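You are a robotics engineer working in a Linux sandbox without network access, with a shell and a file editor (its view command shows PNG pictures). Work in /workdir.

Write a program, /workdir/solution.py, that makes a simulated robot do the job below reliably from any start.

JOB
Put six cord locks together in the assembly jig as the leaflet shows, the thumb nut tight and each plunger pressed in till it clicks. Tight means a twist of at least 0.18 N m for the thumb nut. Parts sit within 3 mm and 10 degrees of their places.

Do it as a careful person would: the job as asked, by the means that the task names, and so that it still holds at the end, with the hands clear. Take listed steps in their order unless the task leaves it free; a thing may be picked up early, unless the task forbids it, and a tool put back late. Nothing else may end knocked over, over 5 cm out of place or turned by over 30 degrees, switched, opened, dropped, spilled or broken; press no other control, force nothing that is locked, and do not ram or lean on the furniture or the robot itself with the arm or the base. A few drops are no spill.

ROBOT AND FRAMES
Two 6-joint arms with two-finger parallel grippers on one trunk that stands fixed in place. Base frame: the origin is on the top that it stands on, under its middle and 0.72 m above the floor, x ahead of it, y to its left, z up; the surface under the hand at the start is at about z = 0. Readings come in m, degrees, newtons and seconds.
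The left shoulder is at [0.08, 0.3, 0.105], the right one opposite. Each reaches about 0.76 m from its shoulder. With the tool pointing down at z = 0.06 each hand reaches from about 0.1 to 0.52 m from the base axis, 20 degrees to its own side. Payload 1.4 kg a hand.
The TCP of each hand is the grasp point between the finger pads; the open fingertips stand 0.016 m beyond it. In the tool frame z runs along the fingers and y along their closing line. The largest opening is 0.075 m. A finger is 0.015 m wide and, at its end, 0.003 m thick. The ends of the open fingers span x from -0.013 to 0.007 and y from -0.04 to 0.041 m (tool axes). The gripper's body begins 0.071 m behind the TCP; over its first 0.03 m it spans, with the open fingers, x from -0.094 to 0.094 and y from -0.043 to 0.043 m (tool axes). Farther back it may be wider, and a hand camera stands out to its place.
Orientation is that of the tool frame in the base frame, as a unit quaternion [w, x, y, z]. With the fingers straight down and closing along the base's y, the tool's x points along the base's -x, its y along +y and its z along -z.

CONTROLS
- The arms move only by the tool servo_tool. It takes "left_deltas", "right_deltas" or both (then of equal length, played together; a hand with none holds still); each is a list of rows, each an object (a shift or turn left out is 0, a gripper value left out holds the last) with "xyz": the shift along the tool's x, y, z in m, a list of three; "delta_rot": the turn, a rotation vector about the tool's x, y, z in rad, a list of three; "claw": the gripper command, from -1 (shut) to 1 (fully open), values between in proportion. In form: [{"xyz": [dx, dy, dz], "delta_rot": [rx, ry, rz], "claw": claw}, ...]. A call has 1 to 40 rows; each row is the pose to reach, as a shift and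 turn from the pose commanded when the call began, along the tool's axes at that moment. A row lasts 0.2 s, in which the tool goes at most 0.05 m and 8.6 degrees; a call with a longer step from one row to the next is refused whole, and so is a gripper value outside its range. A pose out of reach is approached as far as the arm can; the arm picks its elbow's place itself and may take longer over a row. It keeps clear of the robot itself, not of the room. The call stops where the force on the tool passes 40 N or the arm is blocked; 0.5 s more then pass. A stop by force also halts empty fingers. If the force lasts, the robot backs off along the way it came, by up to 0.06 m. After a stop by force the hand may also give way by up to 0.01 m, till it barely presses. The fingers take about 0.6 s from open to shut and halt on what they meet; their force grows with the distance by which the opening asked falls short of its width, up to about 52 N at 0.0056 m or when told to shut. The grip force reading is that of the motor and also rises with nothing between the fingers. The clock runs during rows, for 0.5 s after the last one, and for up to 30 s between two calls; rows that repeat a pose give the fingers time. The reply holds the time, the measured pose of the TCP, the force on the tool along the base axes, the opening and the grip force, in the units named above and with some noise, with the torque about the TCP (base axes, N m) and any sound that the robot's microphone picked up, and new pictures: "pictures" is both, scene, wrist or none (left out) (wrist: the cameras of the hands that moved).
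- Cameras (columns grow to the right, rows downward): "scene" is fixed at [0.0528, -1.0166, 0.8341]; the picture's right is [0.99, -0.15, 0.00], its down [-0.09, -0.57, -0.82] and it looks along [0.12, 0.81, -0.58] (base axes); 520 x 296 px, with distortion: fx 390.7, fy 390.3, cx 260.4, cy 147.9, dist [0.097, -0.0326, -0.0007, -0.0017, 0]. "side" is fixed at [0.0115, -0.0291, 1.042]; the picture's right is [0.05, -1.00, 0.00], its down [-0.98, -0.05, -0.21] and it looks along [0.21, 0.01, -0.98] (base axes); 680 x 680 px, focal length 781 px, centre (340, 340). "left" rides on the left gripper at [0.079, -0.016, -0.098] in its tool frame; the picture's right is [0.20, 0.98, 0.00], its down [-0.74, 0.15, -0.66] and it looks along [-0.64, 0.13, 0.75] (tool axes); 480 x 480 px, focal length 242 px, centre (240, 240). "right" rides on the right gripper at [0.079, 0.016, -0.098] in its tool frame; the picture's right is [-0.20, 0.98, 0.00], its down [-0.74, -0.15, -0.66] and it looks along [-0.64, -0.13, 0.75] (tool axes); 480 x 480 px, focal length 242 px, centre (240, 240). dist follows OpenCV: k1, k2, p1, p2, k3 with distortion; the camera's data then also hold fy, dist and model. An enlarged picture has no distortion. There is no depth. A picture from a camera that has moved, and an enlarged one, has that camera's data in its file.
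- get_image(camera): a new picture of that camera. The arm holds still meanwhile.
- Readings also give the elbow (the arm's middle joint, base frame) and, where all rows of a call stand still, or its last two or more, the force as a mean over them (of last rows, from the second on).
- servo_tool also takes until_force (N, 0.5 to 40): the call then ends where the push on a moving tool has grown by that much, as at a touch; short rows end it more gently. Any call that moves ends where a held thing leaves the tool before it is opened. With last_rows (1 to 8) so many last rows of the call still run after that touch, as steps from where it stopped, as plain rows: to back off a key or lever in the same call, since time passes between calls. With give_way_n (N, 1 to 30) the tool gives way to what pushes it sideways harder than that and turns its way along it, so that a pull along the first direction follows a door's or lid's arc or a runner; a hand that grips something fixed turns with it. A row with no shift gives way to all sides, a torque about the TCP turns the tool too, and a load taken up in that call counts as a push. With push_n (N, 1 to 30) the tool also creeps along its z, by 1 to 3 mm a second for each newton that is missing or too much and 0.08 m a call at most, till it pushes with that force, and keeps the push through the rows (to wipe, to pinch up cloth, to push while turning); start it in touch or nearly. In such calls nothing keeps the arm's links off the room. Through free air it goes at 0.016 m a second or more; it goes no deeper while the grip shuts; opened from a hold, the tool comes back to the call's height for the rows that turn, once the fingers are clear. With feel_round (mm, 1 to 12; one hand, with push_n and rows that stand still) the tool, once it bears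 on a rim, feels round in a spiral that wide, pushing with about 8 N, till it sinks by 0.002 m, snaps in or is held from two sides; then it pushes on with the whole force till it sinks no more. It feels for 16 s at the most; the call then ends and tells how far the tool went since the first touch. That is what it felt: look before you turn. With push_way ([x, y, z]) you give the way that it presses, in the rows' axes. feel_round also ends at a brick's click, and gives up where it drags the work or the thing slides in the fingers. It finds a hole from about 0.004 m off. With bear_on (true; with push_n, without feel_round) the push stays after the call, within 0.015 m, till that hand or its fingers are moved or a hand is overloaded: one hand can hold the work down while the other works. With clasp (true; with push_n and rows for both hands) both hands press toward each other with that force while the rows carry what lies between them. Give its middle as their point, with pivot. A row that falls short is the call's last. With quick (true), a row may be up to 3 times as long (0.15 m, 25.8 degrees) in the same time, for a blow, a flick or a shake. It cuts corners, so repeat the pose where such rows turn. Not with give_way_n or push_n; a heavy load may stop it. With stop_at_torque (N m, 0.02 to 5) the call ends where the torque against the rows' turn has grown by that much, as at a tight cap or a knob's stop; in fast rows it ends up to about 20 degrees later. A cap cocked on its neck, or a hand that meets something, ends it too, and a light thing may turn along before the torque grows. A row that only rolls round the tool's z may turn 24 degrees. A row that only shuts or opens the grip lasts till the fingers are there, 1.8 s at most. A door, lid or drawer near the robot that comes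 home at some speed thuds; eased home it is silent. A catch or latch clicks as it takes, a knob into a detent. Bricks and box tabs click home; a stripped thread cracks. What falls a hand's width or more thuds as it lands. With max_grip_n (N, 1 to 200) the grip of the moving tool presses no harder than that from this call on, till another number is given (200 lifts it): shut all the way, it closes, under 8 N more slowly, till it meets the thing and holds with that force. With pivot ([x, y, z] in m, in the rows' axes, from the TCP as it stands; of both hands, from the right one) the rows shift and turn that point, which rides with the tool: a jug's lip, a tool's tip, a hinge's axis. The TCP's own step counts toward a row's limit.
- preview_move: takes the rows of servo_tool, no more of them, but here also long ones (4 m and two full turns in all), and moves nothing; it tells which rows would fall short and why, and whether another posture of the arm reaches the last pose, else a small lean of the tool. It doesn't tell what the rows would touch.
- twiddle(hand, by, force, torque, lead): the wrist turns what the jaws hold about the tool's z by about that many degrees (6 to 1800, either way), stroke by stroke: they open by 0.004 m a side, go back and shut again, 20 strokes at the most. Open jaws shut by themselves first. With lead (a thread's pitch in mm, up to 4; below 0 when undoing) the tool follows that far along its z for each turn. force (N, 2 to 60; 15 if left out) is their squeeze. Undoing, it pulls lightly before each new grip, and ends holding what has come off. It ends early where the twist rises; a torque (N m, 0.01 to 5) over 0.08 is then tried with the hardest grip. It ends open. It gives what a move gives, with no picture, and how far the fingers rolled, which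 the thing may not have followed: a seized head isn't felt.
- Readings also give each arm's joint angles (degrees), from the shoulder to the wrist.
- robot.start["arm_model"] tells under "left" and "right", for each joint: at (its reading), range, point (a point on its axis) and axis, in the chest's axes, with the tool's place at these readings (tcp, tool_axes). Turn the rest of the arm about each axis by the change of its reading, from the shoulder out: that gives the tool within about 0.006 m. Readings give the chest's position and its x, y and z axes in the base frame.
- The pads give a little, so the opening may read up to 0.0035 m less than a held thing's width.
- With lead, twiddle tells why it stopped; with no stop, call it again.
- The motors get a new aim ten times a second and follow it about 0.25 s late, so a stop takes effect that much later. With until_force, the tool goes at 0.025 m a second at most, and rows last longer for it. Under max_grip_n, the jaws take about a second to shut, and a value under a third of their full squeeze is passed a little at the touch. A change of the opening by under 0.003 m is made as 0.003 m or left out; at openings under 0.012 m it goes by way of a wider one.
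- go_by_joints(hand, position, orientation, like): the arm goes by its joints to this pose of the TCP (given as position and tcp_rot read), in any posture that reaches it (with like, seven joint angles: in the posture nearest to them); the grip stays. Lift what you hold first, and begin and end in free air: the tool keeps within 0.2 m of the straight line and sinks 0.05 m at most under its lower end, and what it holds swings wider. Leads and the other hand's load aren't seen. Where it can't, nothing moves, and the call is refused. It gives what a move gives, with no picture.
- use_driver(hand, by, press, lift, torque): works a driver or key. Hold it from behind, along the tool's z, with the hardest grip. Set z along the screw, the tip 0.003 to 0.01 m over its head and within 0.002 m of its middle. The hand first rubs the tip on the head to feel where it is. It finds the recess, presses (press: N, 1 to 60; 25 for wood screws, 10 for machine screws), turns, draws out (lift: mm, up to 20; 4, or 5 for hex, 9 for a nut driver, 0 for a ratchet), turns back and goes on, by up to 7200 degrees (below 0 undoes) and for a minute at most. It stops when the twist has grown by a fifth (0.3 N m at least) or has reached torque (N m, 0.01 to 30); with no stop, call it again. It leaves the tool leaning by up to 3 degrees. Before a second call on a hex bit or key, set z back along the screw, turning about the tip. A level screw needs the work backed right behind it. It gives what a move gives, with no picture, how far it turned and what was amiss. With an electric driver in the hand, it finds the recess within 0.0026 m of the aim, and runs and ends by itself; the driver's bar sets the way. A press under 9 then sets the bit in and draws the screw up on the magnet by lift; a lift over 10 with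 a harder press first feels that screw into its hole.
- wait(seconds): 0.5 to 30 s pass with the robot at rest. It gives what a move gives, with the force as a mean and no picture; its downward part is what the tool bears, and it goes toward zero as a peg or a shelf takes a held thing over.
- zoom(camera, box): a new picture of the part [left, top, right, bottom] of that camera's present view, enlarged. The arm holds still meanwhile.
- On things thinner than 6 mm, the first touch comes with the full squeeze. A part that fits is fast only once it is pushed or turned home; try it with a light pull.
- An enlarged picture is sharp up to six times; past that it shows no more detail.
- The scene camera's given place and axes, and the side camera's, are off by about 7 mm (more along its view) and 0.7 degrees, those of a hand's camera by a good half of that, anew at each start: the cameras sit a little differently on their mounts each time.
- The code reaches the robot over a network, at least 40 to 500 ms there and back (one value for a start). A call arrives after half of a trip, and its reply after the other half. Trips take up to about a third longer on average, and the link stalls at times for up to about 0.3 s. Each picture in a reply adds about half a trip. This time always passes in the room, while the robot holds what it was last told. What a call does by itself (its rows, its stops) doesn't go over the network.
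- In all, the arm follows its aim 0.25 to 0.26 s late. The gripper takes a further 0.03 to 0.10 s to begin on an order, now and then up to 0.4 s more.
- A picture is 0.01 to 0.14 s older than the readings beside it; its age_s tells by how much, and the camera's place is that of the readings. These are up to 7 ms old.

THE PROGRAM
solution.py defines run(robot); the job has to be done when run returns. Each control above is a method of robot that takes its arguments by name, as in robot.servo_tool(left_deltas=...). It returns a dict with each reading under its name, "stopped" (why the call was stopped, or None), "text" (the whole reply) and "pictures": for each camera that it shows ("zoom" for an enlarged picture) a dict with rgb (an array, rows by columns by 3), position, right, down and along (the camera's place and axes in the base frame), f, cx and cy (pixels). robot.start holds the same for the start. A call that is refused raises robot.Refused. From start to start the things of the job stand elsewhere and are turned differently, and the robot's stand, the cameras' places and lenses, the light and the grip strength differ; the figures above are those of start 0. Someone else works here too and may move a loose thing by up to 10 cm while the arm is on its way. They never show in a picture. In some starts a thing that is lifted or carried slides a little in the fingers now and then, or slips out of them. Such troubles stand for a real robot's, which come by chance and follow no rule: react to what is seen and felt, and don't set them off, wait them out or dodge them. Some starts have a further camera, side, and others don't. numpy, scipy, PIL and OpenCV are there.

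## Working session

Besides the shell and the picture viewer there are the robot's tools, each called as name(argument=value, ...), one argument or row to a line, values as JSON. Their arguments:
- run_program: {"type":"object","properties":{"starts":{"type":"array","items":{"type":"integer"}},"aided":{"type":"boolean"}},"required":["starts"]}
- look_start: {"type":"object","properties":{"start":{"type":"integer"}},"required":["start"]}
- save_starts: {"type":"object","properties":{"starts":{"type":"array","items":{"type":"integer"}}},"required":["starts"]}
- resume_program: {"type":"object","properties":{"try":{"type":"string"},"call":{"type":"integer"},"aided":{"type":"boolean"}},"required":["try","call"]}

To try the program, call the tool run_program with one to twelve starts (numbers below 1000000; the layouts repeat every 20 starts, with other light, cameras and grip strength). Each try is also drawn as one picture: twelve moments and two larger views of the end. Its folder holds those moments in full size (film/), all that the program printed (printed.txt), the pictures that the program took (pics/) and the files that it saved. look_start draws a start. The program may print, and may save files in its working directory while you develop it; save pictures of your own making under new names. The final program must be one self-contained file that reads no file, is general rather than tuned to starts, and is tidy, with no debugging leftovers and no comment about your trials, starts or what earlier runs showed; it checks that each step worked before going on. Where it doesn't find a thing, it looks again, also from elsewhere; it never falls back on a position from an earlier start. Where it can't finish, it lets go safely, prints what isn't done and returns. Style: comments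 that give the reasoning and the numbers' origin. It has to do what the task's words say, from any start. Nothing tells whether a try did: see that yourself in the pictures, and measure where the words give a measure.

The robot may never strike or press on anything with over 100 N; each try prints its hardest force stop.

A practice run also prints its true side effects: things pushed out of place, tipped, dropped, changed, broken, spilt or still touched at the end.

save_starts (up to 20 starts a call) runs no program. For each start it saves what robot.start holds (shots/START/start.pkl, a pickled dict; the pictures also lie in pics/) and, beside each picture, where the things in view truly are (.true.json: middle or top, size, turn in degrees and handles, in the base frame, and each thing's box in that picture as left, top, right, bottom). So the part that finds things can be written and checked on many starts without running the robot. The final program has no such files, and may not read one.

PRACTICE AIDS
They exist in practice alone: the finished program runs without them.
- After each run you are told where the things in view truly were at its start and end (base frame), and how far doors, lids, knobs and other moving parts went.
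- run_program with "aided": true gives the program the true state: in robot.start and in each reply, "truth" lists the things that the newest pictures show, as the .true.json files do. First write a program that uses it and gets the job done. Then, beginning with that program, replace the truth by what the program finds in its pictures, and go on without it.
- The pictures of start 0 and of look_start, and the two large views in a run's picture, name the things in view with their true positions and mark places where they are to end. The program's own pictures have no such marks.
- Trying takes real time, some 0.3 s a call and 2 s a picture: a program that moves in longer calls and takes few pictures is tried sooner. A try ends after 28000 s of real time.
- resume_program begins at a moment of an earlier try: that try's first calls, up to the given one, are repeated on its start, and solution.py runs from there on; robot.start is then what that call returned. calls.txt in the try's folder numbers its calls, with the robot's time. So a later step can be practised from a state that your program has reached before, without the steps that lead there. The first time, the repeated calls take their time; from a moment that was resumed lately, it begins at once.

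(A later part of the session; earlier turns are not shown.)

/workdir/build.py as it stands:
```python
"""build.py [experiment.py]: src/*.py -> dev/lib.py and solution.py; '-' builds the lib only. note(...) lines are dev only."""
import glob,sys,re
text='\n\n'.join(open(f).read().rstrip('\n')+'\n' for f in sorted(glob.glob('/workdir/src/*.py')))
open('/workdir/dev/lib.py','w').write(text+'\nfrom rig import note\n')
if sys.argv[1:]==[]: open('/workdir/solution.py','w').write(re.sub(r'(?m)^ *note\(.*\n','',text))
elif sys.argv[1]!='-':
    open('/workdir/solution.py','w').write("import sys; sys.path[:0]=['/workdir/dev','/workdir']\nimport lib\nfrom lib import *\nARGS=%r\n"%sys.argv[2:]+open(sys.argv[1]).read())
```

run_program(
  starts=[3014,4000,4001,4002,4003,4006,4007,4010,4011,4012,4013,4015],
)

```text
start 3014: the program ran to its end; ended at 2273 s after 1322 calls; force stops 0; side effects: none; picture: runs/052_start3014/film.png
truly, at the start (base frame, m): keeper bar middle [0.438, 0.184, 0.006], turned -89.0 degrees; cord lock ball middle [0.49, 0.199, 0.01], turned 130.0 degrees; small spring middle [0.1, -0.053, 0.005], turned -144.0 degrees; cord lock ball middle [0.387, 0.033, 0.01], turned 85.0 degrees; small spring middle [0.474, -0.097, 0.005], turned 37.0 degrees; cord lock ball middle [0.241, 0.244, 0.01], turned 178.0 degrees; cord lock ball middle [0.16, -0.01, 0.01], turned 82.0 degrees; cord lock ball middle [0.495, 0.074, 0.01], turned 149.0 degrees; cord lock ball middle [0.297, 0.259, 0.01], turned -169.0 degrees; thumb nut middle [0.134, -0.144, 0.008], turned 137.0 degrees; loose plunger middle [0.309, -0.03, 0.006], turned 162.0 degrees; loose plunger middle [0.47, -0.185, 0.006], turned -9.0 degrees; loose plunger middle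 [0.444, -0.005, 0.006], turned -149.0 degrees; loose plunger middle [0.21, -0.146, 0.006], turned -152.0 degrees; loose plunger middle [0.309, 0.048, 0.006], turned 106.0 degrees; loose plunger middle [0.198, 0.056, 0.006], turned -75.0 degrees
truly, at the end (base frame, m): keeper bar middle [0.27, 0.023, 0.024], turned -90.0 degrees; cord lock ball middle [0.27, -0.082, 0.019], turned 90.0 degrees; small spring middle [0.27, -0.019, 0.016], turned 105.0 degrees; cord lock ball middle [0.27, 0.064, 0.019], turned 90.0 degrees; small spring middle [0.271, 0.065, 0.016], turned -16.0 degrees; cord lock ball middle [0.27, 0.096, 0.019], turned 89.0 degrees; cord lock ball middle [0.27, -0.018, 0.019], turned 90.0 degrees; cord lock ball middle [0.27, -0.05, 0.019], turned 90.0 degrees; cord lock ball middle [0.27, 0.128, 0.019], turned 88.0 degrees; thumb nut middle [0.27, 0.022, 0.038], turned 101.0 degrees; loose plunger middle [0.27, 0.064, 0.032], turned -90.0 degrees; loose plunger middle [0.27, -0.082, 0.032], turned -90.0 degrees; loose plunger middle [0.27, -0.018, 0.032], turned -90.0 degrees; loose plunger middle [0.27, -0.05, 0.032], turned 90.0 degrees; loose plunger middle [0.27, 0.128, 0.032], turned 88.0 degrees; loose plunger middle [0.27, 0.096, 0.032], turned 88.0 degrees
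All six cord locks are put together.
troubles 1 real 2786 cpu 106

start 4000: the program ran to its end; ended at 1992 s after 1239 calls; force stops 0; side effects: none; picture: runs/052_start4000/film.png
truly, at the start (base frame, m): keeper bar middle [0.39, 0.098, 0.006], turned -90.0 degrees; cord lock ball middle [0.442, 0.092, 0.01], turned -42.0 degrees; cord lock ball middle [0.205, 0.182, 0.01], turned 73.0 degrees; cord lock ball middle [0.233, 0.309, 0.01], turned 35.0 degrees; small spring middle [0.467, -0.262, 0.005], turned -94.0 degrees; cord lock ball middle [0.191, 0.134, 0.009], turned 77.0 degrees; cord lock ball middle [0.337, -0.031, 0.01], turned -153.0 degrees; cord lock ball middle [0.394, -0.177, 0.01], turned -115.0 degrees; thumb nut middle [0.242, -0.21, 0.008], turned 103.0 degrees; loose plunger middle [0.148, 0.219, 0.006], turned -16.0 degrees; loose plunger middle [0.264, -0.024, 0.006], turned 167.0 degrees; loose plunger middle [0.419, -0.069, 0.006], turned 51.0 degrees; loose plunger middle [0.164, -0.045, 0.006], turned 70.0 degrees; loose plunger middle [0.42, -0.233, 0.006], turned 146.0 degrees; loose plunger middle [0.075, -0.09, 0.006], turned -165.0 degrees; sample tube middle [0.393, -0.332, 0.033], turned -172.0 degrees
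truly, at the end (base frame, m): keeper bar middle [0.22, -0.027, 0.024], turned -90.0 degrees; cord lock ball middle [0.22, -0.1, 0.019], turned -91.0 degrees; cord lock ball middle [0.22, 0.014, 0.019], turned 90.0 degrees; cord lock ball middle [0.22, 0.078, 0.019], turned -91.0 degrees; cord lock ball middle [0.22, 0.046, 0.019], turned 90.0 degrees; cord lock ball middle [0.22, -0.068, 0.019], turned -91.0 degrees; cord lock ball middle [0.22, -0.132, 0.019], turned -89.0 degrees; thumb nut middle [0.22, -0.028, 0.038], turned -150.0 degrees; loose plunger middle [0.22, 0.046, 0.032], turned 89.0 degrees; loose plunger middle [0.22, 0.078, 0.032], turned -91.0 degrees; loose plunger middle [0.22, -0.068, 0.032], turned -91.0 degrees; loose plunger middle [0.22, -0.132, 0.032], turned 91.0 degrees; loose plunger middle [0.22, 0.014, 0.032], turned -90.0 degrees; loose plunger middle [0.22, -0.1, 0.032], turned 89.0 degrees; sample tube middle [0.261, -0.333, 0.033], turned -78.0 degrees; sample tube middle [0.327, -0.332, 0.033], turned 47.0 degrees
All six cord locks are put together.
troubles 0 real 2592 cpu 110

start 4001: the program ran to its end; ended at 1646 s after 1308 calls; force stops 0; side effects: none; picture: runs/052_start4001/film.png
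truly, at the start (base frame, m): keeper bar middle [0.389, 0.211, 0.006], turned -93.0 degrees; cord lock ball middle [0.259, 0.164, 0.01], turned 113.0 degrees; cord lock ball middle [0.229, 0.436, 0.01], turned -37.0 degrees; cord lock ball middle [0.419, -0.084, 0.01], turned 97.0 degrees; cord lock ball middle [0.201, 0.306, 0.01], turned -63.0 degrees; cord lock ball middle [0.414, 0.012, 0.01], turned -132.0 degrees; small spring middle [0.447, 0.176, 0.005], turned 165.0 degrees; cord lock ball middle [0.409, -0.031, 0.01], turned -67.0 degrees; thumb nut middle [0.232, -0.116, 0.008], turned -80.0 degrees; loose plunger middle [0.317, -0.202, 0.006], turned 110.0 degrees; loose plunger middle [0.44, -0.144, 0.006], turned 19.0 degrees; loose plunger middle [0.129, 0.041, 0.006], turned -63.0 degrees; loose plunger middle [0.306, 0.084, 0.006], turned -178.0 degrees; loose plunger middle [0.449, -0.211, 0.006], turned -87.0 degrees; loose plunger middle [0.152, -0.141, 0.006], turned 11.0 degrees; sample tube middle [0.393, -0.3, 0.033], turned 94.0 degrees
truly, at the end (base frame, m): keeper bar middle [0.22, 0.072, 0.024], turned 90.0 degrees; cord lock ball middle [0.22, 0.145, 0.019], turned 90.0 degrees; cord lock ball middle [0.22, 0.113, 0.019], turned -92.0 degrees; cord lock ball middle [0.22, -0.033, 0.019], turned 90.0 degrees; cord lock ball middle [0.22, 0.177, 0.019], turned -90.0 degrees; cord lock ball middle [0.22, -0.001, 0.019], turned -92.0 degrees; cord lock ball middle [0.22, 0.031, 0.019], turned 90.0 degrees; thumb nut middle [0.22, 0.072, 0.038], turned -7.0 degrees; loose plunger middle [0.22, -0.001, 0.032], turned -92.0 degrees; loose plunger middle [0.22, -0.033, 0.032], turned 90.0 degrees; loose plunger middle [0.22, 0.145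, 0.032], turned -90.0 degrees; loose plunger middle [0.22, 0.177, 0.032], turned -90.0 degrees; loose plunger middle [0.22, 0.113, 0.032], turned -92.0 degrees; loose plunger middle [0.22, 0.031, 0.032], turned -90.0 degrees; sample tube middle [0.261, -0.301, 0.033], turned 0.0 degrees; sample tube middle [0.327, -0.301, 0.033], turned -125.0 degrees
All six cord locks are put together.
troubles 2 real 2414 cpu 116

start 4002: the program ran to its end; ended at 2324 s after 1440 calls; force stops 0; side effects: none; picture: runs/052_start4002/film.png
truly, at the start (base frame, m): keeper bar middle [0.462, 0.114, 0.006], turned -96.0 degrees; cord lock ball middle [0.331, 0.308, 0.01], turned -6.0 degrees; small spring middle [0.499, -0.184, 0.005], turned 24.0 degrees; cord lock ball middle [0.419, 0.317, 0.01], turned -26.0 degrees; cord lock ball middle [0.225, 0.009, 0.01], turned -60.0 degrees; cord lock ball middle [0.312, -0.071, 0.01], turned -101.0 degrees; cord lock ball middle [0.177, 0.234, 0.01], turned -104.0 degrees; small spring middle [0.479, -0.088, 0.005], turned 140.0 degrees; cord lock ball middle [0.22, 0.128, 0.01], turned -86.0 degrees; thumb nut middle [0.129, -0.107, 0.008], turned 111.0 degrees; loose plunger middle [0.335, 0.027, 0.006], turned 1.0 degrees; loose plunger middle [0.259, -0.225, 0.006], turned 145.0 degrees; loose plunger middle [0.127, -0.168, 0.006], turned -128.0 degrees; loose plunger middle [0.212, -0.032, 0.006], turned -7.0 degrees; loose plunger middle [0.459, -0.131, 0.006], turned 45.0 degrees; loose plunger middle [0.162, -0.24, 0.006], turned 1.0 degrees
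truly, at the end (base frame, m): keeper bar middle [0.27, 0.022, 0.024], turned 90.0 degrees; cord lock ball middle [0.27, 0.063, 0.019], turned -90.0 degrees; small spring middle [0.27, 0.095, 0.016], turned 25.0 degrees; cord lock ball middle [0.27, 0.127, 0.019], turned -90.0 degrees; cord lock ball middle [0.27, -0.019, 0.019], turned -89.0 degrees; cord lock ball middle [0.27, -0.083, 0.019], turned -90.0 degrees; cord lock ball middle [0.27, -0.05, 0.019], turned 90.0 degrees; cord lock ball middle [0.27, 0.095, 0.019], turned -91.0 degrees; thumb nut middle [0.27, 0.022, 0.038], turned -23.0 degrees; loose plunger middle [0.27, 0.127, 0.032], turned 90.0 degrees; loose plunger middle [0.27, -0.05, 0.032], turned -90.0 degrees; loose plunger middle [0.27, 0.095, 0.032], turned -91.0 degrees; loose plunger middle [0.27, -0.019, 0.032], turned -88.0 degrees; loose plunger middle [0.27, 0.063, 0.032], turned -90.0 degrees; loose plunger middle [0.27, -0.083, 0.032], turned -90.0 degrees; sample tube middle [0.245, -0.351, 0.033], turned -31.0 degrees
All six cord locks are put together.
troubles 2 real 2910 cpu 121

start 4003: the program ran to its end; ended at 1746 s after 1336 calls; force stops 0; side effects: none; picture: runs/052_start4003/film.png
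truly, at the start (base frame, m): keeper bar middle [0.44, 0.148, 0.006], turned -90.0 degrees; cord lock ball middle [0.373, 0.017, 0.01], turned -128.0 degrees; cord lock ball middle [0.499, 0.163, 0.01], turned 68.0 degrees; cord lock ball middle [0.324, -0.055, 0.01], turned -90.0 degrees; cord lock ball middle [0.384, 0.343, 0.01], turned -12.0 degrees; cord lock ball middle [0.312, 0.079, 0.01], turned -140.0 degrees; cord lock ball middle [0.231, 0.099, 0.01], turned 46.0 degrees; small spring middle [0.466, -0.178, 0.005], turned -130.0 degrees; thumb nut middle [0.134, -0.199, 0.008], turned 28.0 degrees; loose plunger middle [0.173, 0.027, 0.006], turned -79.0 degrees; loose plunger middle [0.49, -0.096, 0.006], turned 90.0 degrees; loose plunger middle [0.218, -0.082, 0.006], turned 154.0 degrees; loose plunger middle [0.396, 0.152, 0.006], turned -76.0 degrees; loose plunger middle [0.294, -0.191, 0.006], turned -11.0 degrees; loose plunger middle [0.192, -0.138, 0.006], turned -48.0 degrees; sample tube middle [0.377, -0.282, 0.033], turned 47.0 degrees
truly, at the end (base frame, m): keeper bar middle [0.27, 0.023, 0.024], turned 90.0 degrees; cord lock ball middle [0.27, -0.083, 0.019], turned 90.0 degrees; cord lock ball middle [0.27, -0.018, 0.019], turned 90.0 degrees; cord lock ball middle [0.27, -0.05, 0.019], turned -90.0 degrees; cord lock ball middle [0.27, 0.127, 0.019], turned -90.0 degrees; cord lock ball middle [0.27, 0.063, 0.019], turned 90.0 degrees; cord lock ball middle [0.27, 0.095, 0.019], turned 90.0 degrees; thumb nut middle [0.27, 0.023, 0.038], turned 70.0 degrees; loose plunger middle [0.27, 0.127, 0.032], turned 90.0 degrees; loose plunger middle [0.27, -0.018, 0.032], turned -90.0 degrees; loose plunger middle [0.27, 0.095,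 0.032], turned 90.0 degrees; loose plunger middle [0.27, 0.063, 0.032], turned 90.0 degrees; loose plunger middle [0.27, -0.083, 0.032], turned 90.0 degrees; loose plunger middle [0.27, -0.05, 0.032], turned -90.0 degrees; sample tube middle [0.245, -0.351, 0.033], turned -31.0 degrees; sample tube middle [0.245, -0.282, 0.033], turned 141.0 degrees
All six cord locks are put together.
troubles 0 real 2483 cpu 114

start 4006: the program ran to its end; ended at 2235 s after 1259 calls; force stops 0; side effects: none; picture: runs/052_start4006/film.png
truly, at the start (base frame, m): keeper bar middle [0.465, 0.068, 0.006], turned -87.0 degrees; cord lock ball middle [0.196, 0.295, 0.01], turned 89.0 degrees; small spring middle [0.518, -0.144, 0.005], turned -97.0 degrees; cord lock ball middle [0.355, 0.436, 0.01], turned 101.0 degrees; small spring middle [0.417, 0.196, 0.005], turned 83.0 degrees; cord lock ball middle [0.422, 0.369, 0.01], turned -98.0 degrees; small spring middle [0.348, 0.11, 0.005], turned 12.0 degrees; cord lock ball middle [0.457, 0.29, 0.01], turned 85.0 degrees; small spring middle [0.409, 0.138, 0.005], turned 174.0 degrees; cord lock ball middle [0.471, 0.247, 0.01], turned 130.0 degrees; cord lock ball middle [0.432, -0.129, 0.01], turned -89.0 degrees; thumb nut middle [0.154, -0.046, 0.008], turned -67.0 degrees; loose plunger middle [0.174, 0.156, 0.006], turned -90.0 degrees; loose plunger middle [0.168, -0.106, 0.006], turned 41.0 degrees; loose plunger middle [0.205, -0.115, 0.006], turned -80.0 degrees; loose plunger middle [0.234, 0.17, 0.006], turned 41.0 degrees
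truly, at the end (base frame, m): keeper bar middle [0.27, 0.122, 0.024], turned -90.0 degrees; cord lock ball middle [0.27, 0.227, 0.019], turned 90.0 degrees; cord lock ball middle [0.27, 0.049, 0.019], turned 90.0 degrees; cord lock ball middle [0.27, 0.081, 0.019], turned 89.0 degrees; cord lock ball middle [0.27, 0.195, 0.019], turned -90.0 degrees; cord lock ball middle [0.27, 0.163, 0.019], turned 90.0 degrees; cord lock ball middle [0.27, 0.017, 0.019], turned -89.0 degrees; thumb nut middle [0.27, 0.122, 0.038], turned -175.0 degrees; loose plunger middle [0.27, 0.163, 0.032], turned -90.0 degrees; loose plunger middle [0.27, 0.017, 0.032], turned -89.0 degrees; loose plunger middle [0.27, 0.081, 0.032], turned -91.0 degrees; loose plunger middle [0.27, 0.227, 0.032], turned 90.0 degrees; loose plunger middle [0.27, 0.049, 0.032], turned -89.0 degrees; loose plunger middle [0.27, 0.195, 0.032], turned 90.0 degrees; sample tube middle [0.245, -0.251, 0.033], turned -31.0 degrees; sample tube middle [0.311, -0.251, 0.033], turned 0.0 degrees
All six cord locks are put together.
troubles 1 real 2748 cpu 106

start 4007: the program ran to its end; ended at 1839 s after 1206 calls; force stops 0; side effects: none; picture: runs/052_start4007/film.png
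truly, at the start (base frame, m): keeper bar middle [0.44, 0.148, 0.006], turned -90.0 degrees; cord lock ball middle [0.311, 0.053, 0.01], turned 68.0 degrees; cord lock ball middle [0.343, 0.38, 0.01], turned -151.0 degrees; cord lock ball middle [0.474, -0.021, 0.01], turned -96.0 degrees; small spring middle [0.443, -0.215, 0.005], turned 127.0 degrees; cord lock ball middle [0.225, 0.29, 0.01], turned -93.0 degrees; cord lock ball middle [0.218, 0.03, 0.01], turned 176.0 degrees; cord lock ball middle [0.455, -0.113, 0.01], turned -152.0 degrees; small spring middle [0.503, -0.12, 0.005], turned 31.0 degrees; thumb nut middle [0.13, 0.049, 0.008], turned 103.0 degrees; loose plunger middle [0.195, -0.101, 0.006], turned -30.0 degrees; loose plunger middle [0.206, -0.026, 0.006], turned 119.0 degrees; loose plunger middle [0.498, 0.084, 0.006], turned 54.0 degrees; loose plunger middle [0.155, -0.214, 0.006], turned -148.0 degrees; loose plunger middle [0.289, -0.157, 0.006], turned -102.0 degrees; loose plunger middle [0.377, 0.033, 0.006], turned 173.0 degrees
truly, at the end (base frame, m): keeper bar middle [0.27, 0.023, 0.024], turned -90.0 degrees; cord lock ball middle [0.27, 0.095, 0.019], turned 88.0 degrees; cord lock ball middle [0.27, -0.05, 0.019], turned 91.0 degrees; cord lock ball middle [0.27, -0.018, 0.019], turned -91.0 degrees; cord lock ball middle [0.27, 0.128, 0.019], turned 89.0 degrees; cord lock ball middle [0.27, 0.063, 0.019], turned 90.0 degrees; cord lock ball middle [0.27, -0.082, 0.019], turned -89.0 degrees; small spring middle [0.271, -0.019, 0.016], turned 13.0 degrees; thumb nut middle [0.27, 0.022, 0.038], turned 38.0 degrees; loose plunger middle [0.27, -0.082, 0.032], turned -89.0 degrees; loose plunger middle [0.27, -0.018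, 0.032], turned 89.0 degrees; loose plunger middle [0.27, 0.063, 0.032], turned 90.0 degrees; loose plunger middle [0.27, -0.05, 0.032], turned -89.0 degrees; loose plunger middle [0.27, 0.095, 0.032], turned 88.0 degrees; loose plunger middle [0.27, 0.128, 0.032], turned 89.0 degrees; sample tube middle [0.245, -0.351, 0.033], turned -31.0 degrees
All six cord locks are put together.
troubles 0 real 2482 cpu 100

start 4010: the program ran to its end; ended at 1461 s after 1149 calls; force stops 0; side effects: none; picture: runs/052_start4010/film.png
truly, at the start (base frame, m): keeper bar middle [0.483, 0.28, 0.006], turned 90.0 degrees; cord lock ball middle [0.147, 0.147, 0.01], turned 175.0 degrees; cord lock ball middle [0.493, 0.095, 0.01], turned -173.0 degrees; small spring middle [0.492, 0.026, 0.005], turned -46.0 degrees; cord lock ball middle [0.31, 0.187, 0.01], turned 127.0 degrees; small spring middle [0.327, 0.073, 0.005], turned 17.0 degrees; cord lock ball middle [0.429, 0.181, 0.01], turned -73.0 degrees; small spring middle [0.503, -0.098, 0.005], turned 23.0 degrees; cord lock ball middle [0.291, 0.281, 0.01], turned 91.0 degrees; small spring middle [0.43, 0.112, 0.005], turned 134.0 degrees; cord lock ball middle [0.173, -0.064, 0.01], turned 175.0 degrees; small spring middle [0.092, -0.101, 0.005], turned -17.0 degrees; thumb nut middle [0.196, 0.104, 0.008], turned -138.0 degrees; loose plunger middle [0.429, 0.277, 0.006], turned -114.0 degrees; loose plunger middle [0.49, -0.14, 0.006], turned -155.0 degrees; loose plunger middle [0.143, 0.033, 0.006], turned -133.0 degrees
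truly, at the end (base frame, m): keeper bar middle [0.27, 0.073, 0.024], turned -90.0 degrees; cord lock ball middle [0.27, 0.114, 0.019], turned 90.0 degrees; cord lock ball middle [0.27, -0.001, 0.019], turned 89.0 degrees; small spring middle [0.271, 0.0, 0.016], turned 15.0 degrees; cord lock ball middle [0.27, 0.146, 0.019], turned 90.0 degrees; small spring middle [0.27, 0.031, 0.016], turned -132.0 degrees; cord lock ball middle [0.27, 0.031, 0.019], turned -91.0 degrees; small spring middle [0.27, 0.146, 0.016], turned 115.0 degrees; cord lock ball middle [0.27, 0.178, 0.019], turned -91.0 degrees; small spring middle [0.27, 0.115, 0.016], turned -178.0 degrees; cord lock ball middle [0.27, -0.032, 0.019], turned -91.0 degrees; small spring middle [0.27, -0.034, 0.016], turned 45.0 degrees; thumb nut middle [0.27, 0.073, 0.038], turned 86.0 degrees; loose plunger middle [0.27, 0.178, 0.032], turned 88.0 degrees; loose plunger middle [0.27, 0.031, 0.032], turned 89.0 degrees; loose plunger middle [0.27, 0.146, 0.032], turned -90.0 degrees
All six cord locks are put together.
troubles 0 real 2227 cpu 96

start 4011: the program ran to its end; ended at 2275 s after 1509 calls; force stops 0; side effects: none; picture: runs/052_start4011/film.png
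truly, at the start (base frame, m): keeper bar middle [0.44, 0.148, 0.006], turned -90.0 degrees; cord lock ball middle [0.307, 0.104, 0.01], turned 173.0 degrees; small spring middle [0.496, 0.088, 0.005], turned -96.0 degrees; cord lock ball middle [0.499, 0.267, 0.01], turned 146.0 degrees; small spring middle [0.37, 0.138, 0.01], turned -22.0 degrees; cord lock ball middle [0.328, 0.053, 0.01], turned -110.0 degrees; small spring middle [0.487, -0.171, 0.005], turned 123.0 degrees; cord lock ball middle [0.204, 0.002, 0.01], turned 157.0 degrees; small spring middle [0.498, 0.131, 0.005], turned -155.0 degrees; cord lock ball middle [0.218, 0.213, 0.01], turned 65.0 degrees; cord lock ball middle [0.259, 0.282, 0.01], turned 72.0 degrees; thumb nut middle [0.168, -0.086, 0.008], turned 40.0 degrees; loose plunger middle [0.09, 0.011, 0.006], turned 162.0 degrees; loose plunger middle [0.125, -0.092, 0.006], turned -95.0 degrees; loose plunger middle [0.17, -0.193, 0.006], turned -22.0 degrees; loose plunger middle [0.482, -0.094, 0.006], turned 140.0 degrees
truly, at the end (base frame, m): keeper bar middle [0.27, 0.022, 0.024], turned -90.0 degrees; cord lock ball middle [0.27, 0.095, 0.019], turned 89.0 degrees; cord lock ball middle [0.27, -0.083, 0.019], turned 88.0 degrees; cord lock ball middle [0.27, 0.127, 0.02], turned 90.0 degrees; cord lock ball middle [0.27, -0.019, 0.019], turned 90.0 degrees; cord lock ball middle [0.27, 0.063, 0.019], turned -91.0 degrees; cord lock ball middle [0.27, -0.051, 0.019], turned -89.0 degrees; thumb nut middle [0.27, 0.022, 0.038], turned 169.0 degrees; loose plunger middle [0.27, 0.095, 0.032], turned -91.0 degrees; loose plunger middle [0.27, -0.051, 0.032], turned -89.0 degrees; loose plunger middle [0.27, -0.083, 0.032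], turned 88.0 degrees; loose plunger middle [0.27, 0.063, 0.032], turned -91.0 degrees; loose plunger middle [0.27, 0.127, 0.032], turned -90.0 degrees; loose plunger middle [0.27, -0.019, 0.032], turned 90.0 degrees; sample tube middle [0.245, -0.351, 0.033], turned -31.0 degrees; sample tube middle [0.245, -0.282, 0.033], turned 141.0 degrees
All six cord locks are put together.
troubles 4 real 2924 cpu 120

start 4012: the program ran to its end; ended at 1825 s after 1346 calls; force stops 0; side effects: none; picture: runs/052_start4012/film.png
truly, at the start (base frame, m): keeper bar middle [0.39, 0.098, 0.006], turned -90.0 degrees; cord lock ball middle [0.465, 0.237, 0.01], turned 68.0 degrees; small spring middle [0.252, 0.211, 0.005], turned -81.0 degrees; cord lock ball middle [0.311, 0.264, 0.01], turned -1.0 degrees; cord lock ball middle [0.071, 0.117, 0.01], turned 143.0 degrees; small spring middle [0.256, 0.066, 0.005], turned -168.0 degrees; cord lock ball middle [0.208, 0.163, 0.01], turned -3.0 degrees; small spring middle [0.24, 0.121, 0.004], turned -90.0 degrees; cord lock ball middle [0.042, -0.121, 0.01], turned 46.0 degrees; cord lock ball middle [0.263, 0.119, 0.01], turned 94.0 degrees; small spring middle [0.402, -0.095, 0.005], turned -71.0 degrees; thumb nut middle [0.431, -0.266, 0.008], turned -55.0 degrees; loose plunger middle [0.193, -0.26, 0.006], turned -87.0 degrees; loose plunger middle [0.26, -0.004, 0.006], turned 113.0 degrees; loose plunger middle [0.44, 0.042, 0.006], turned -5.0 degrees; loose plunger middle [0.253, -0.052, 0.006], turned -93.0 degrees
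truly, at the end (base frame, m): keeper bar middle [0.22, -0.028, 0.024], turned -90.0 degrees; cord lock ball middle [0.22, 0.077, 0.019], turned 90.0 degrees; small spring middle [0.22, 0.046, 0.016], turned 132.0 degrees; cord lock ball middle [0.22, -0.101, 0.019], turned -90.0 degrees; cord lock ball middle [0.22, -0.068, 0.019], turned 90.0 degrees; small spring middle [0.22, 0.078, 0.016], turned 102.0 degrees; cord lock ball middle [0.22, 0.013, 0.019], turned -88.0 degrees; small spring middle [0.221, -0.132, 0.016], turned -175.0 degrees; cord lock ball middle [0.22, -0.133, 0.019], turned 91.0 degrees; cord lock ball middle [0.22, 0.045, 0.019], turned 90.0 degrees; small spring middle [0.22, -0.1, 0.016], turned 106.0 degrees; thumb nut middle [0.22, -0.028, 0.038], turned -88.0 degrees; loose plunger middle [0.22, 0.077, 0.032], turned -90.0 degrees; loose plunger middle [0.22, 0.045, 0.032], turned -89.0 degrees; loose plunger middle [0.22, -0.101, 0.032], turned 90.0 degrees; loose plunger middle [0.22, -0.133, 0.032], turned 91.0 degrees
All six cord locks are put together.
troubles 0 real 2523 cpu 112

start 4013: the program ran to its end; ended at 1576 s after 1223 calls; force stops 0; side effects: none; picture: runs/052_start4013/film.png
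truly, at the start (base frame, m): keeper bar middle [0.44, 0.148, 0.006], turned -90.0 degrees; cord lock ball middle [0.394, 0.101, 0.01], turned -92.0 degrees; cord lock ball middle [0.494, 0.243, 0.01], turned 100.0 degrees; small spring middle [0.437, -0.135, 0.005], turned -56.0 degrees; cord lock ball middle [0.502, 0.117, 0.01], turned -15.0 degrees; cord lock ball middle [0.171, 0.123, 0.01], turned -109.0 degrees; cord lock ball middle [0.309, 0.075, 0.01], turned 176.0 degrees; small spring middle [0.427, -0.208, 0.004], turned 93.0 degrees; cord lock ball middle [0.139, -0.122, 0.01], turned -52.0 degrees; small spring middle [0.48, -0.178, 0.005], turned 63.0 degrees; thumb nut middle [0.488, -0.218, 0.008], turned -136.0 degrees; loose plunger middle [0.208, 0.283, 0.006], turned -149.0 degrees; loose plunger middle [0.503, 0.026, 0.006], turned 68.0 degrees; loose plunger middle [0.198, -0.083, 0.006], turned 64.0 degrees; loose plunger middle [0.241, -0.181, 0.006], turned 14.0 degrees; loose plunger middle [0.434, -0.073, 0.006], turned -18.0 degrees
truly, at the end (base frame, m): keeper bar middle [0.27, 0.022, 0.024], turned 90.0 degrees; cord lock ball middle [0.27, -0.019, 0.019], turned -90.0 degrees; cord lock ball middle [0.27, 0.127, 0.019], turned -90.0 degrees; cord lock ball middle [0.27, -0.051, 0.019], turned -90.0 degrees; cord lock ball middle [0.27, 0.095, 0.019], turned -90.0 degrees; cord lock ball middle [0.27, 0.063, 0.019], turned 90.0 degrees; small spring middle [0.27, 0.097, 0.016], turned 9.0 degrees; cord lock ball middle [0.27, -0.083, 0.019], turned -89.0 degrees; thumb nut middle [0.27, 0.023, 0.038], turned -165.0 degrees; loose plunger middle [0.27, 0.127, 0.032], turned -90.0 degrees; loose plunger middle [0.27, 0.063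, 0.032], turned 90.0 degrees; loose plunger middle [0.27, -0.083, 0.032], turned 91.0 degrees; loose plunger middle [0.27, -0.019, 0.032], turned -90.0 degrees; loose plunger middle [0.27, -0.051, 0.032], turned -90.0 degrees; loose plunger middle [0.27, 0.095, 0.032], turned 91.0 degrees; sample tube middle [0.245, -0.351, 0.033], turned -31.0 degrees
All six cord locks are put together.
troubles 1 real 2331 cpu 102

start 4015: the program ran to its end; ended at 1685 s after 1148 calls; force stops 0; side effects: none; picture: runs/052_start4015/film.png
truly, at the start (base frame, m): keeper bar middle [0.39, 0.148, 0.006], turned -90.0 degrees; cord lock ball middle [0.15, 0.098, 0.01], turned 45.0 degrees; small spring middle [0.315, 0.248, 0.01], turned -121.0 degrees; cord lock ball middle [0.161, 0.034, 0.01], turned -102.0 degrees; cord lock ball middle [0.187, 0.207, 0.01], turned 101.0 degrees; cord lock ball middle [0.12, 0.051, 0.01], turned 162.0 degrees; cord lock ball middle [0.26, -0.069, 0.01], turned -176.0 degrees; small spring middle [0.399, -0.117, 0.005], turned 87.0 degrees; cord lock ball middle [0.09, -0.054, 0.01], turned -40.0 degrees; small spring middle [0.405, -0.074, 0.005], turned 153.0 degrees; thumb nut middle [0.438, -0.197, 0.008], turned -133.0 degrees; loose plunger middle [0.348, 0.342, 0.006], turned -29.0 degrees; loose plunger middle [0.417, -0.024, 0.006], turned -82.0 degrees; loose plunger middle [0.227, -0.149, 0.008], turned -119.0 degrees; loose plunger middle [0.449, -0.081, 0.006], turned -65.0 degrees; loose plunger middle [0.261, 0.001, 0.006], turned 6.0 degrees
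truly, at the end (base frame, m): keeper bar middle [0.22, 0.022, 0.024], turned -90.0 degrees; cord lock ball middle [0.22, 0.095, 0.019], turned 88.0 degrees; small spring middle [0.22, 0.096, 0.016], turned 59.0 degrees; cord lock ball middle [0.22, 0.064, 0.019], turned -90.0 degrees; cord lock ball middle [0.22, 0.127, 0.019], turned 91.0 degrees; cord lock ball middle [0.22, -0.018, 0.019], turned -88.0 degrees; cord lock ball middle [0.22, -0.083, 0.019], turned -89.0 degrees; small spring middle [0.22, -0.05, 0.016], turned 44.0 degrees; cord lock ball middle [0.22, -0.051, 0.019], turned -91.0 degrees; small spring middle [0.221, -0.083, 0.016], turned -57.0 degrees; thumb nut middle [0.22, 0.022, 0.038], turned -176.0 degrees; loose plunger middle [0.22, 0.064, 0.032], turned -88.0 degrees; loose plunger middle [0.22, 0.095, 0.032], turned -92.0 degrees; loose plunger middle [0.22, 0.127, 0.032], turned -89.0 degrees; loose plunger middle [0.22, -0.018, 0.032], turned -88.0 degrees; loose plunger middle [0.22, -0.083, 0.032], turned 92.0 degrees
All six cord locks are put together.
troubles 1 real 2362 cpu 98
```

```bash
cd /workdir && python3 build.py && for d in runs/052_*; do echo $d; grep TROUBLE $d/log.txt | cut -c1-200; done; cat src/m_job.py
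```

```text
runs/052_start3014
406 TROUBLE the keeper bar isn't where it was
runs/052_start4000
runs/052_start4001
956 TROUBLE the right arm has no clear way
988 TROUBLE the right arm has no clear way
runs/052_start4002
487 TROUBLE something is in the way of the left hand
752 TROUBLE the plunger isn't where it was
runs/052_start4003
runs/052_start4006
377 TROUBLE the thumb nut doesn't go in
runs/052_start4007
runs/052_start4010
runs/052_start4011
472 TROUBLE the thumb nut doesn't go in
515 TROUBLE the thumb nut doesn't go in
773 TROUBLE a part has slipped out of the left hand
798 TROUBLE a part has slipped out of the right hand
runs/052_start4012
runs/052_start4013
1125 TROUBLE the fingers don't have the plunger
runs/052_start4015
167 TROUBLE the ball isn't where it was
# ---------------------------------------------------------------------------------------------
# The job
# ---------------------------------------------------------------------------------------------

MOUTH = SEAT + COLLAR       # the height of a seated ball's socket
KNURL = 38                  # fingertips at this height hold the nut all its way down the stud
# Where each kind of part is let go over its place: the yaws that fit, and heights with their costs.
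RELEASES = {BALL: ((90, 270), ((SEAT + .5, 0), (SEAT + 3, 10))),      # a ball that drops may roll
            BAR: ((0, 180), ((BAR_TOP, 0),)),
            NUT: (range(0, 360, 15), ((STUD_TIP - 7, 0),)),
            SPRING: (range(90, 450, 15), ((MOUTH + .5, 0), (MOUTH + 2.5, 2))),
            PLUNGER: ((90, 270), ((MOUTH - 6, 0),))}
RESTS = {BALL: SEAT, BAR: BAR_TOP, NUT: STUD_TIP - 7, SPRING: SEAT - 3, PLUNGER: MOUTH - 6}
PATIENCE = 16       # so many things may go wrong before the next part is done


class Job(Bench):
    def __init__(self, robot):
        super().__init__(robot)
        self.luck = np.random.default_rng(0)
        self.checks = {BALL: self.ball_sits, BAR: self.bar_sits, NUT: self.nut_sits,
                       SPRING: self.spring_sits, PLUNGER: self.plunger_sits}
        self.fasteners = {NUT: self.screw_down, PLUNGER: self.press_in}

    def do(self):
        patience, fewest = 3, np.inf
        while left := len(self.left_to_do()):
            if self.scene and left < fewest:
                patience, fewest = PATIENCE, left
            try:
                self.step()
                note('CHECKPOINT', self)
            except Trouble as trouble:
                note('TROUBLE', trouble)
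                patience -= trouble.gravity
                if patience <= 0:
                    raise
                print(f'Having another go: {trouble}.')

    def step(self):
        """Works on the first thing in the leaflet that isn't done."""
        if not self.scene:
            self.get_bearings()
            return
        verb, shape, station = self.left_to_do()[0]
        if verb == 'fasten':
            self.fasten(self.fitted(shape)[station])
        elif shape is not BAR or all(map(self.still_sits, self.fitted(BALL).values())):
            self.bring(shape)

    # -- the books --

    def parts(self, shape):
        return [part for part in self.scene.parts if part.shape is shape] if self.scene else []

    def loose(self, shape):
        return [part for part in self.parts(shape) if not part.fitted]

    def fitted(self, shape):
        return {part.station: part for part in self.parts(shape) if part.fitted}

    def vacant(self, shape):
        return [station for station in PLACES[shape] if station not in self.fitted(shape)]

    def left_to_do(self):
        return ([('fasten', shape, station) for shape in self.fasteners
                 for station, part in self.fitted(shape).items() if not part.fast]
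                + [('fit', shape, station) for shape in PLACES for station in self.vacant(shape)])

    def seat(self, shape, station):
        return self.scene.jig @ flat(0, station, RELEASES[shape][0][0] * DEG, RESTS[shape])

    def has_arrived(self, part, station):
        """Whatever went before, only a look decides whether a part is in its place."""
        with suppress(Trouble):
            if self.checks[part.shape](self.seat(part.shape, station), part):
                part.place, part.station = self.seat(part.shape, station), station
                return True
        return False

    def still_sits(self, part):
        if self.has_arrived(part, part.station):
            return True
        part.station = None
        self.find_again(part)
        raise Trouble(f'a {part.shape.name} has left its place')

    # -- getting parts to the jig --

    def next_part(self, shape):
        if not self.loose(shape):
            self.comb()
        if not self.loose(shape):
            raise Trouble(f'no {shape.name} is to be found', PATIENCE / 2)
        return min(self.loose(shape), key=lambda part: 1000 * (part.failures // 2)
                   + min(length(part.middle - origin(arm.tool)) for arm in self.arms))

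    def plan(self, part):
        """The next move toward the nearest vacant place; after failures others count too."""
        jig, (yaws, heights) = self.scene.jig, RELEASES[part.shape]
        strays = [other.middle for other in self.scene.parts if not other.fitted and other is not part]
        places = sorted(self.vacant(part.shape), key=lambda y: length(carry(jig, y * Y)[0] - part.middle)
                        + 1000 * any(length((carry(jig, y * Y)[0] - stray)[:2]) < 18 for stray in strays))
        goals = [(jig @ flat(0, y, yaw * DEG, z), cost)
                 for y in places[:1 + int(part.failures)] for yaw in yaws for z, cost in heights]
        for _ in range(8):
            move = Transfer(self.scene, self.arms, part, goals, self.luck).plan()
            note('move', part.shape.name, part.middle, move.cost, move.arm.hand, move.last, part.place[2, :3])
            self.make_way_for(move.arm)
            ends = move.arm.joints_for(np.array([part.place, move.release]) @ move.grip)
            if all(map(move.arm.allows_posture, ends)):
                return move
        raise Trouble(f"the robot's body is in the way of the {part.shape.name}")

    def bring(self, shape):
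        """Makes one move with one part, and finds out where that has left it."""
        part, hand = self.next_part(shape), None
        try:
            hand = Carry(self, part, self.plan(part))
            hand.pick()
            if hand.move.last:
                hand.insert()
            else:
                hand.set_down()
        except Trouble:
            part.failures += 1
            if hand:
                with suppress(Trouble):
                    hand.give_up()
                self.account_for(hand)
            else:
                self.find_again(part)
            raise
        part.failures += 1 if hand.move.last else .25
        self.account_for(hand)
        if not part.fitted and (hand.move.last or part.failures > 4):
            raise Trouble(f"the {shape.name} hasn't stayed as it was put")

    def account_for(self, hand):
        part = hand.part
        station = round((inverse(self.scene.jig) @ hand.move.release)[1, 3])
        if hand.move.last and hand.picked_at is not None and self.has_arrived(part, station):
            part.fast = part.shape is PLUNGER and hand.arm.heard_click
            return
        self.find_again(part)
        # A spring that slipped may have dropped into any socket.
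        if part.shape is SPRING and SPRING in self.missing():
            if any(self.has_arrived(part, station) for station in self.vacant(SPRING)):
                self.scene.parts.append(part)

    # -- checking that a part sits in its place --

    def stand_over(self, point, part, yaws=range(0, 360, 30)):
        """Brings a hand upright over a point of the jig, best with its camera looking along it.
        Returns the arm and the pose in which its fingertips would be at the point."""
        yaws, choices = np.array(yaws) * DEG, []
        tools = flat(*point[:2], yaw_of(self.scene.jig) + yaws, point[2] + TIP) @ TOOL_DOWN
        for arm in self.arms:
            costs = (hand_cost(self.scene, self.scene.solids([part]), arm, tools, 0 * yaws)
                     + 6 * abs(np.cos(yaws)) + abs(arm.joints_for(tools) - arm.joints).max(1))
            choices += [(cost, arm, tool) for cost, tool in zip(costs, tools) if np.isfinite(cost)]
        for _, arm, tool in sorted(choices, key=lambda choice: choice[0])[:4]:
            with suppress(Trouble):
                self.travel(arm, arm.joints_for(raised(tool, 14)), 36)
                return arm, tool
        raise Trouble(f'no hand gets over the {part.shape.name}')

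    def jig_view(self, arm, point):
        """A close-up of a point on the jig, set right by the jig's rims."""
        correction = self.calibration.locate(arm.view())
        view = arm.close_up(point, 42)
        view.camera = correction @ view.camera
        return view

    def measure(self, arm, shape, place, reach):
        """How far a part in the jig is shifted from a pose (infinitely if it isn't seen), and how far
        turned. The jig holds it sideways, so what the picture leaves open is put down to its height."""
        view = self.jig_view(arm, carry(place, shape.middle)[0])
        found = match(view, shape, [place], reach, .3)[0][1]
        share, found = refine(view, shape, found, [10, 10, 20] if shape is BALL else [.01] * 3, .3)
        note('measure', share, origin(found) - origin(place), rotation_vector(found @ inverse(place)) / DEG, view=(view, shape, found))
        return (np.where(share > .4, origin(found) - origin(place), np.inf),
                rotation_vector(found @ inverse(place)))

    def ball_sits(self, seat, ball):
        """The pocket lets a ball's flats turn by 8 degrees. Two views aslant can outvote a doubtful one."""
        def looks_right(arm):
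            off, turned = self.measure(arm, BALL, seat, 5)
            return length(off) < 2.5 and length(turned[:2]) < 5.5 * DEG and abs(turned[2]) < 10 * DEG

        sides = unit(Z + np.outer([.6, -.6], seat[:3, 1]))
        return (looks_right(self.stand_over(origin(seat) + COLLAR * Z, ball)[0])
                or all(looks_right(self.face(origin(seat), side)) for side in sides))

    def bar_sits(self, seat, bar):
        view = self.stand_over(origin(seat) + 16 * Z, bar)[0].view()
        self.calibration.locate(view)
        share, found = refine(view, BAR, seat, [2, 2, 2], 1)
        note('bar', share, carry(found - seat, np.outer(PINS, Y)).ravel(), view=(view, BAR, found))
        return share > .4 and length(carry(found - seat, np.outer(PINS, Y))).max() < 3

    def nut_sits(self, seat, nut):
        """On the stud at any height, from just started to tight."""
        arm, _ = self.stand_over(origin(seat) + 16 * Z, nut)
        off, _ = self.measure(arm, NUT, raised(seat, -3), 7)
        return length(off[:2]) < 2 and abs(off[2]) < 6

    def spring_sits(self, seat, _):
        for side in (Z, unit(Z + .2 * seat[:3, 0]), unit(Z - .2 * seat[:3, 0])):
            mouth = origin(at_height(seat, MOUTH))
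            view = self.jig_view(self.face(mouth, side), mouth)
            note('socket', coil_contrast(view, at_height(seat, SEAT)), view=(view, BALL, at_height(seat, SEAT)))
            if coil_contrast(view, at_height(seat, SEAT)) > .15:
                return True
        return False

    def plunger_sits(self, seat, plunger):
        """A head that doesn't show clearly in its place may only be leaning, so the fingers feel for it."""
        def look():
            top = origin(seat) + PLUNGER_LENGTH * Z
            view = self.jig_view(self.stand_over(top, plunger)[0], top - 5 * Z)
            note('head', *head_height(view, seat), view=(view, PLUNGER, at_height(seat, head_height(view, seat)[0])))
            return head_height(view, seat)

        height, contrast = look()
        return (contrast > .4 and 19 < height < MOUTH - 4
                or self.stand_up(seat, plunger) and look()[0] < MOUTH - 2.5)

    def stand_up(self, seat, plunger):
        """A ball that has rolled in its pocket comes upright when its plunger is pinched both ways.
        Tells whether the fingers felt the plunger's round head both times."""
        def pinch(yaws):
            arm, tool = self.stand_over(origin(at_height(seat, PIN_TIP)), plunger, yaws)
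            arm.reach(tool)
            arm.set_fingers(0, 45)
            note('pinch', arm.gap, origin(arm.tool) - origin(tool))
            felt = 10 < arm.gap < 13
            arm.set_fingers(36)
            arm.reach(raised(tool, HOVER))
            return felt

        return pinch([90, 270]) and pinch([0, 180])

    # -- fastening --

    def fasten(self, part):
        try:
            self.fasteners[part.shape](part)
        finally:
            self.still_sits(part)

    def stroke(self, arm, nut):
        """Postures round the stud, clockwise from above, as far as the wrist and the room allow."""
        yaws = np.arange(0, 360, 7.5) * DEG
        joints = arm.joints_for(self.scene.jig @ flat(0, 0, yaws, KNURL + TIP) @ TOOL_DOWN)
        joints = joints[np.argsort(-joints[:, 5])]
        room = arm_room(self.scene, self.scene.solids([nut]), arm, joints, 36)
        blocked = (joint_room(joints) < 5 * DEG) | (room < 12)
        return max(np.split(joints, np.flatnonzero(blocked)), key=len)[1:]

    def screw_down(self, nut):
        """Runs the nut down with a light grip, which slips once it seats, and then tightens it."""
        arm = max(self.arms,
                  key=lambda arm: len(self.stroke(arm, nut)) - length(origin(arm.tool) - nut.middle) / 50)
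        stroke = self.stroke(arm, nut)

        def grip_anew(squeeze):
            arm.set_fingers(36)
            arm.follow(stroke[abs(stroke[:, 5] - arm.joints[5]).argmin()::-1])
            arm.settle(arm.tool_at(stroke[0]), .8)
            arm.set_fingers(0, squeeze)
            if not 22 < arm.gap < 28:
                raise Trouble("the thumb nut isn't on its stud")

        def runs_freely():
            grip_anew(14)
            for piece in np.array_split(stroke[1:], 2):
                arm.send(piece, stop_at_torque=.1)
                note('stroke', arm.twist, arm.gap, arm.stopped)
                if arm.stopped or arm.twist > .16:
                    return False
            return True

        def tightens():
            """The reading holds up to 0.12 N m of the joint's friction, so 0.38 leaves a margin over 0.18."""
            grip_anew(45)
            twists = []
            for joints in np.linspace(stroke[0], stroke[8], 25)[1:]:
                arm.send(joints[None])
                twists.append(arm.twist)
                note('tight', arm.joints[5] / DEG, twists[-1])
                if sum(twists[-2:]) / 2 > .38:
                    return True
            return False

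        self.travel(arm, arm.joints_for(raised(arm.tool_at(stroke[0]), HOVER)), 36, without=[nut])
        arm.reach(arm.tool_at(stroke[0]))
        try:
            if not any(not runs_freely() and tightens() for _ in range(16)):
                raise Trouble("the thumb nut doesn't get tight")
        finally:
            arm.set_fingers(36)
            arm.reach(raised(arm.tool, HOVER))
        nut.place = at_height(nut.place, BAR_TOP)
        if self.measure(arm, NUT, nut.place, 5)[0][2] > 3:
            raise Trouble("the thumb nut isn't down on the bar")
        nut.fast = True

    def press_in(self, plunger):
        """Presses on a plunger with the shut fingertips, a little harder each time, till it clicks.
        It lets off if the plunger leans away, before its ball can roll over."""
        arm, tool = self.stand_over(origin(plunger.place) + PLUNGER_LENGTH * Z, plunger)
        arm.set_fingers(0, 20)
        tool = inverse(self.calibration.locate(arm.view())) @ tool
        arm.settle(raised(tool, 5), 1)
        arm.heard_click, aim = False, raised(tool, -3)
        for force in range(0, 37, 3):
            joints = arm.joints_for(aim)
            arm.send((joints - force * give_under_push(joints))[None])
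            drift = carry(arm.tool - tool, TIP * Z)[0] * [1, 1, 0]
            note('press', force, carry(arm.tool - tool, TIP * Z)[0], arm.force, arm.heard_click)
            if arm.heard_click or arm.stopped or length(drift) > 3.5:
                break
            aim = shift(-drift) @ aim
        arm.send(arm.joints_for(np.array([tool, raised(tool, 14)])))
        plunger.fast = arm.heard_click
        if not plunger.fast:
            raise Trouble("the plunger hasn't clicked", 2)


def run(robot):
    job = Job(robot)
    try:
        job.do()
        print('All six cord locks are put together.')
    except Trouble as trouble:
        left = [f'{verb} the {shape.name} {station} mm along the jig'
                for verb, shape, station in job.left_to_do()]
        print(f"Stopped: {trouble}. Still to do: {', '.join(left)}.")
    for arm in job.arms * 4:    # an arm that is held up tries another way
        with suppress(Trouble):
            job.park(arm)
```

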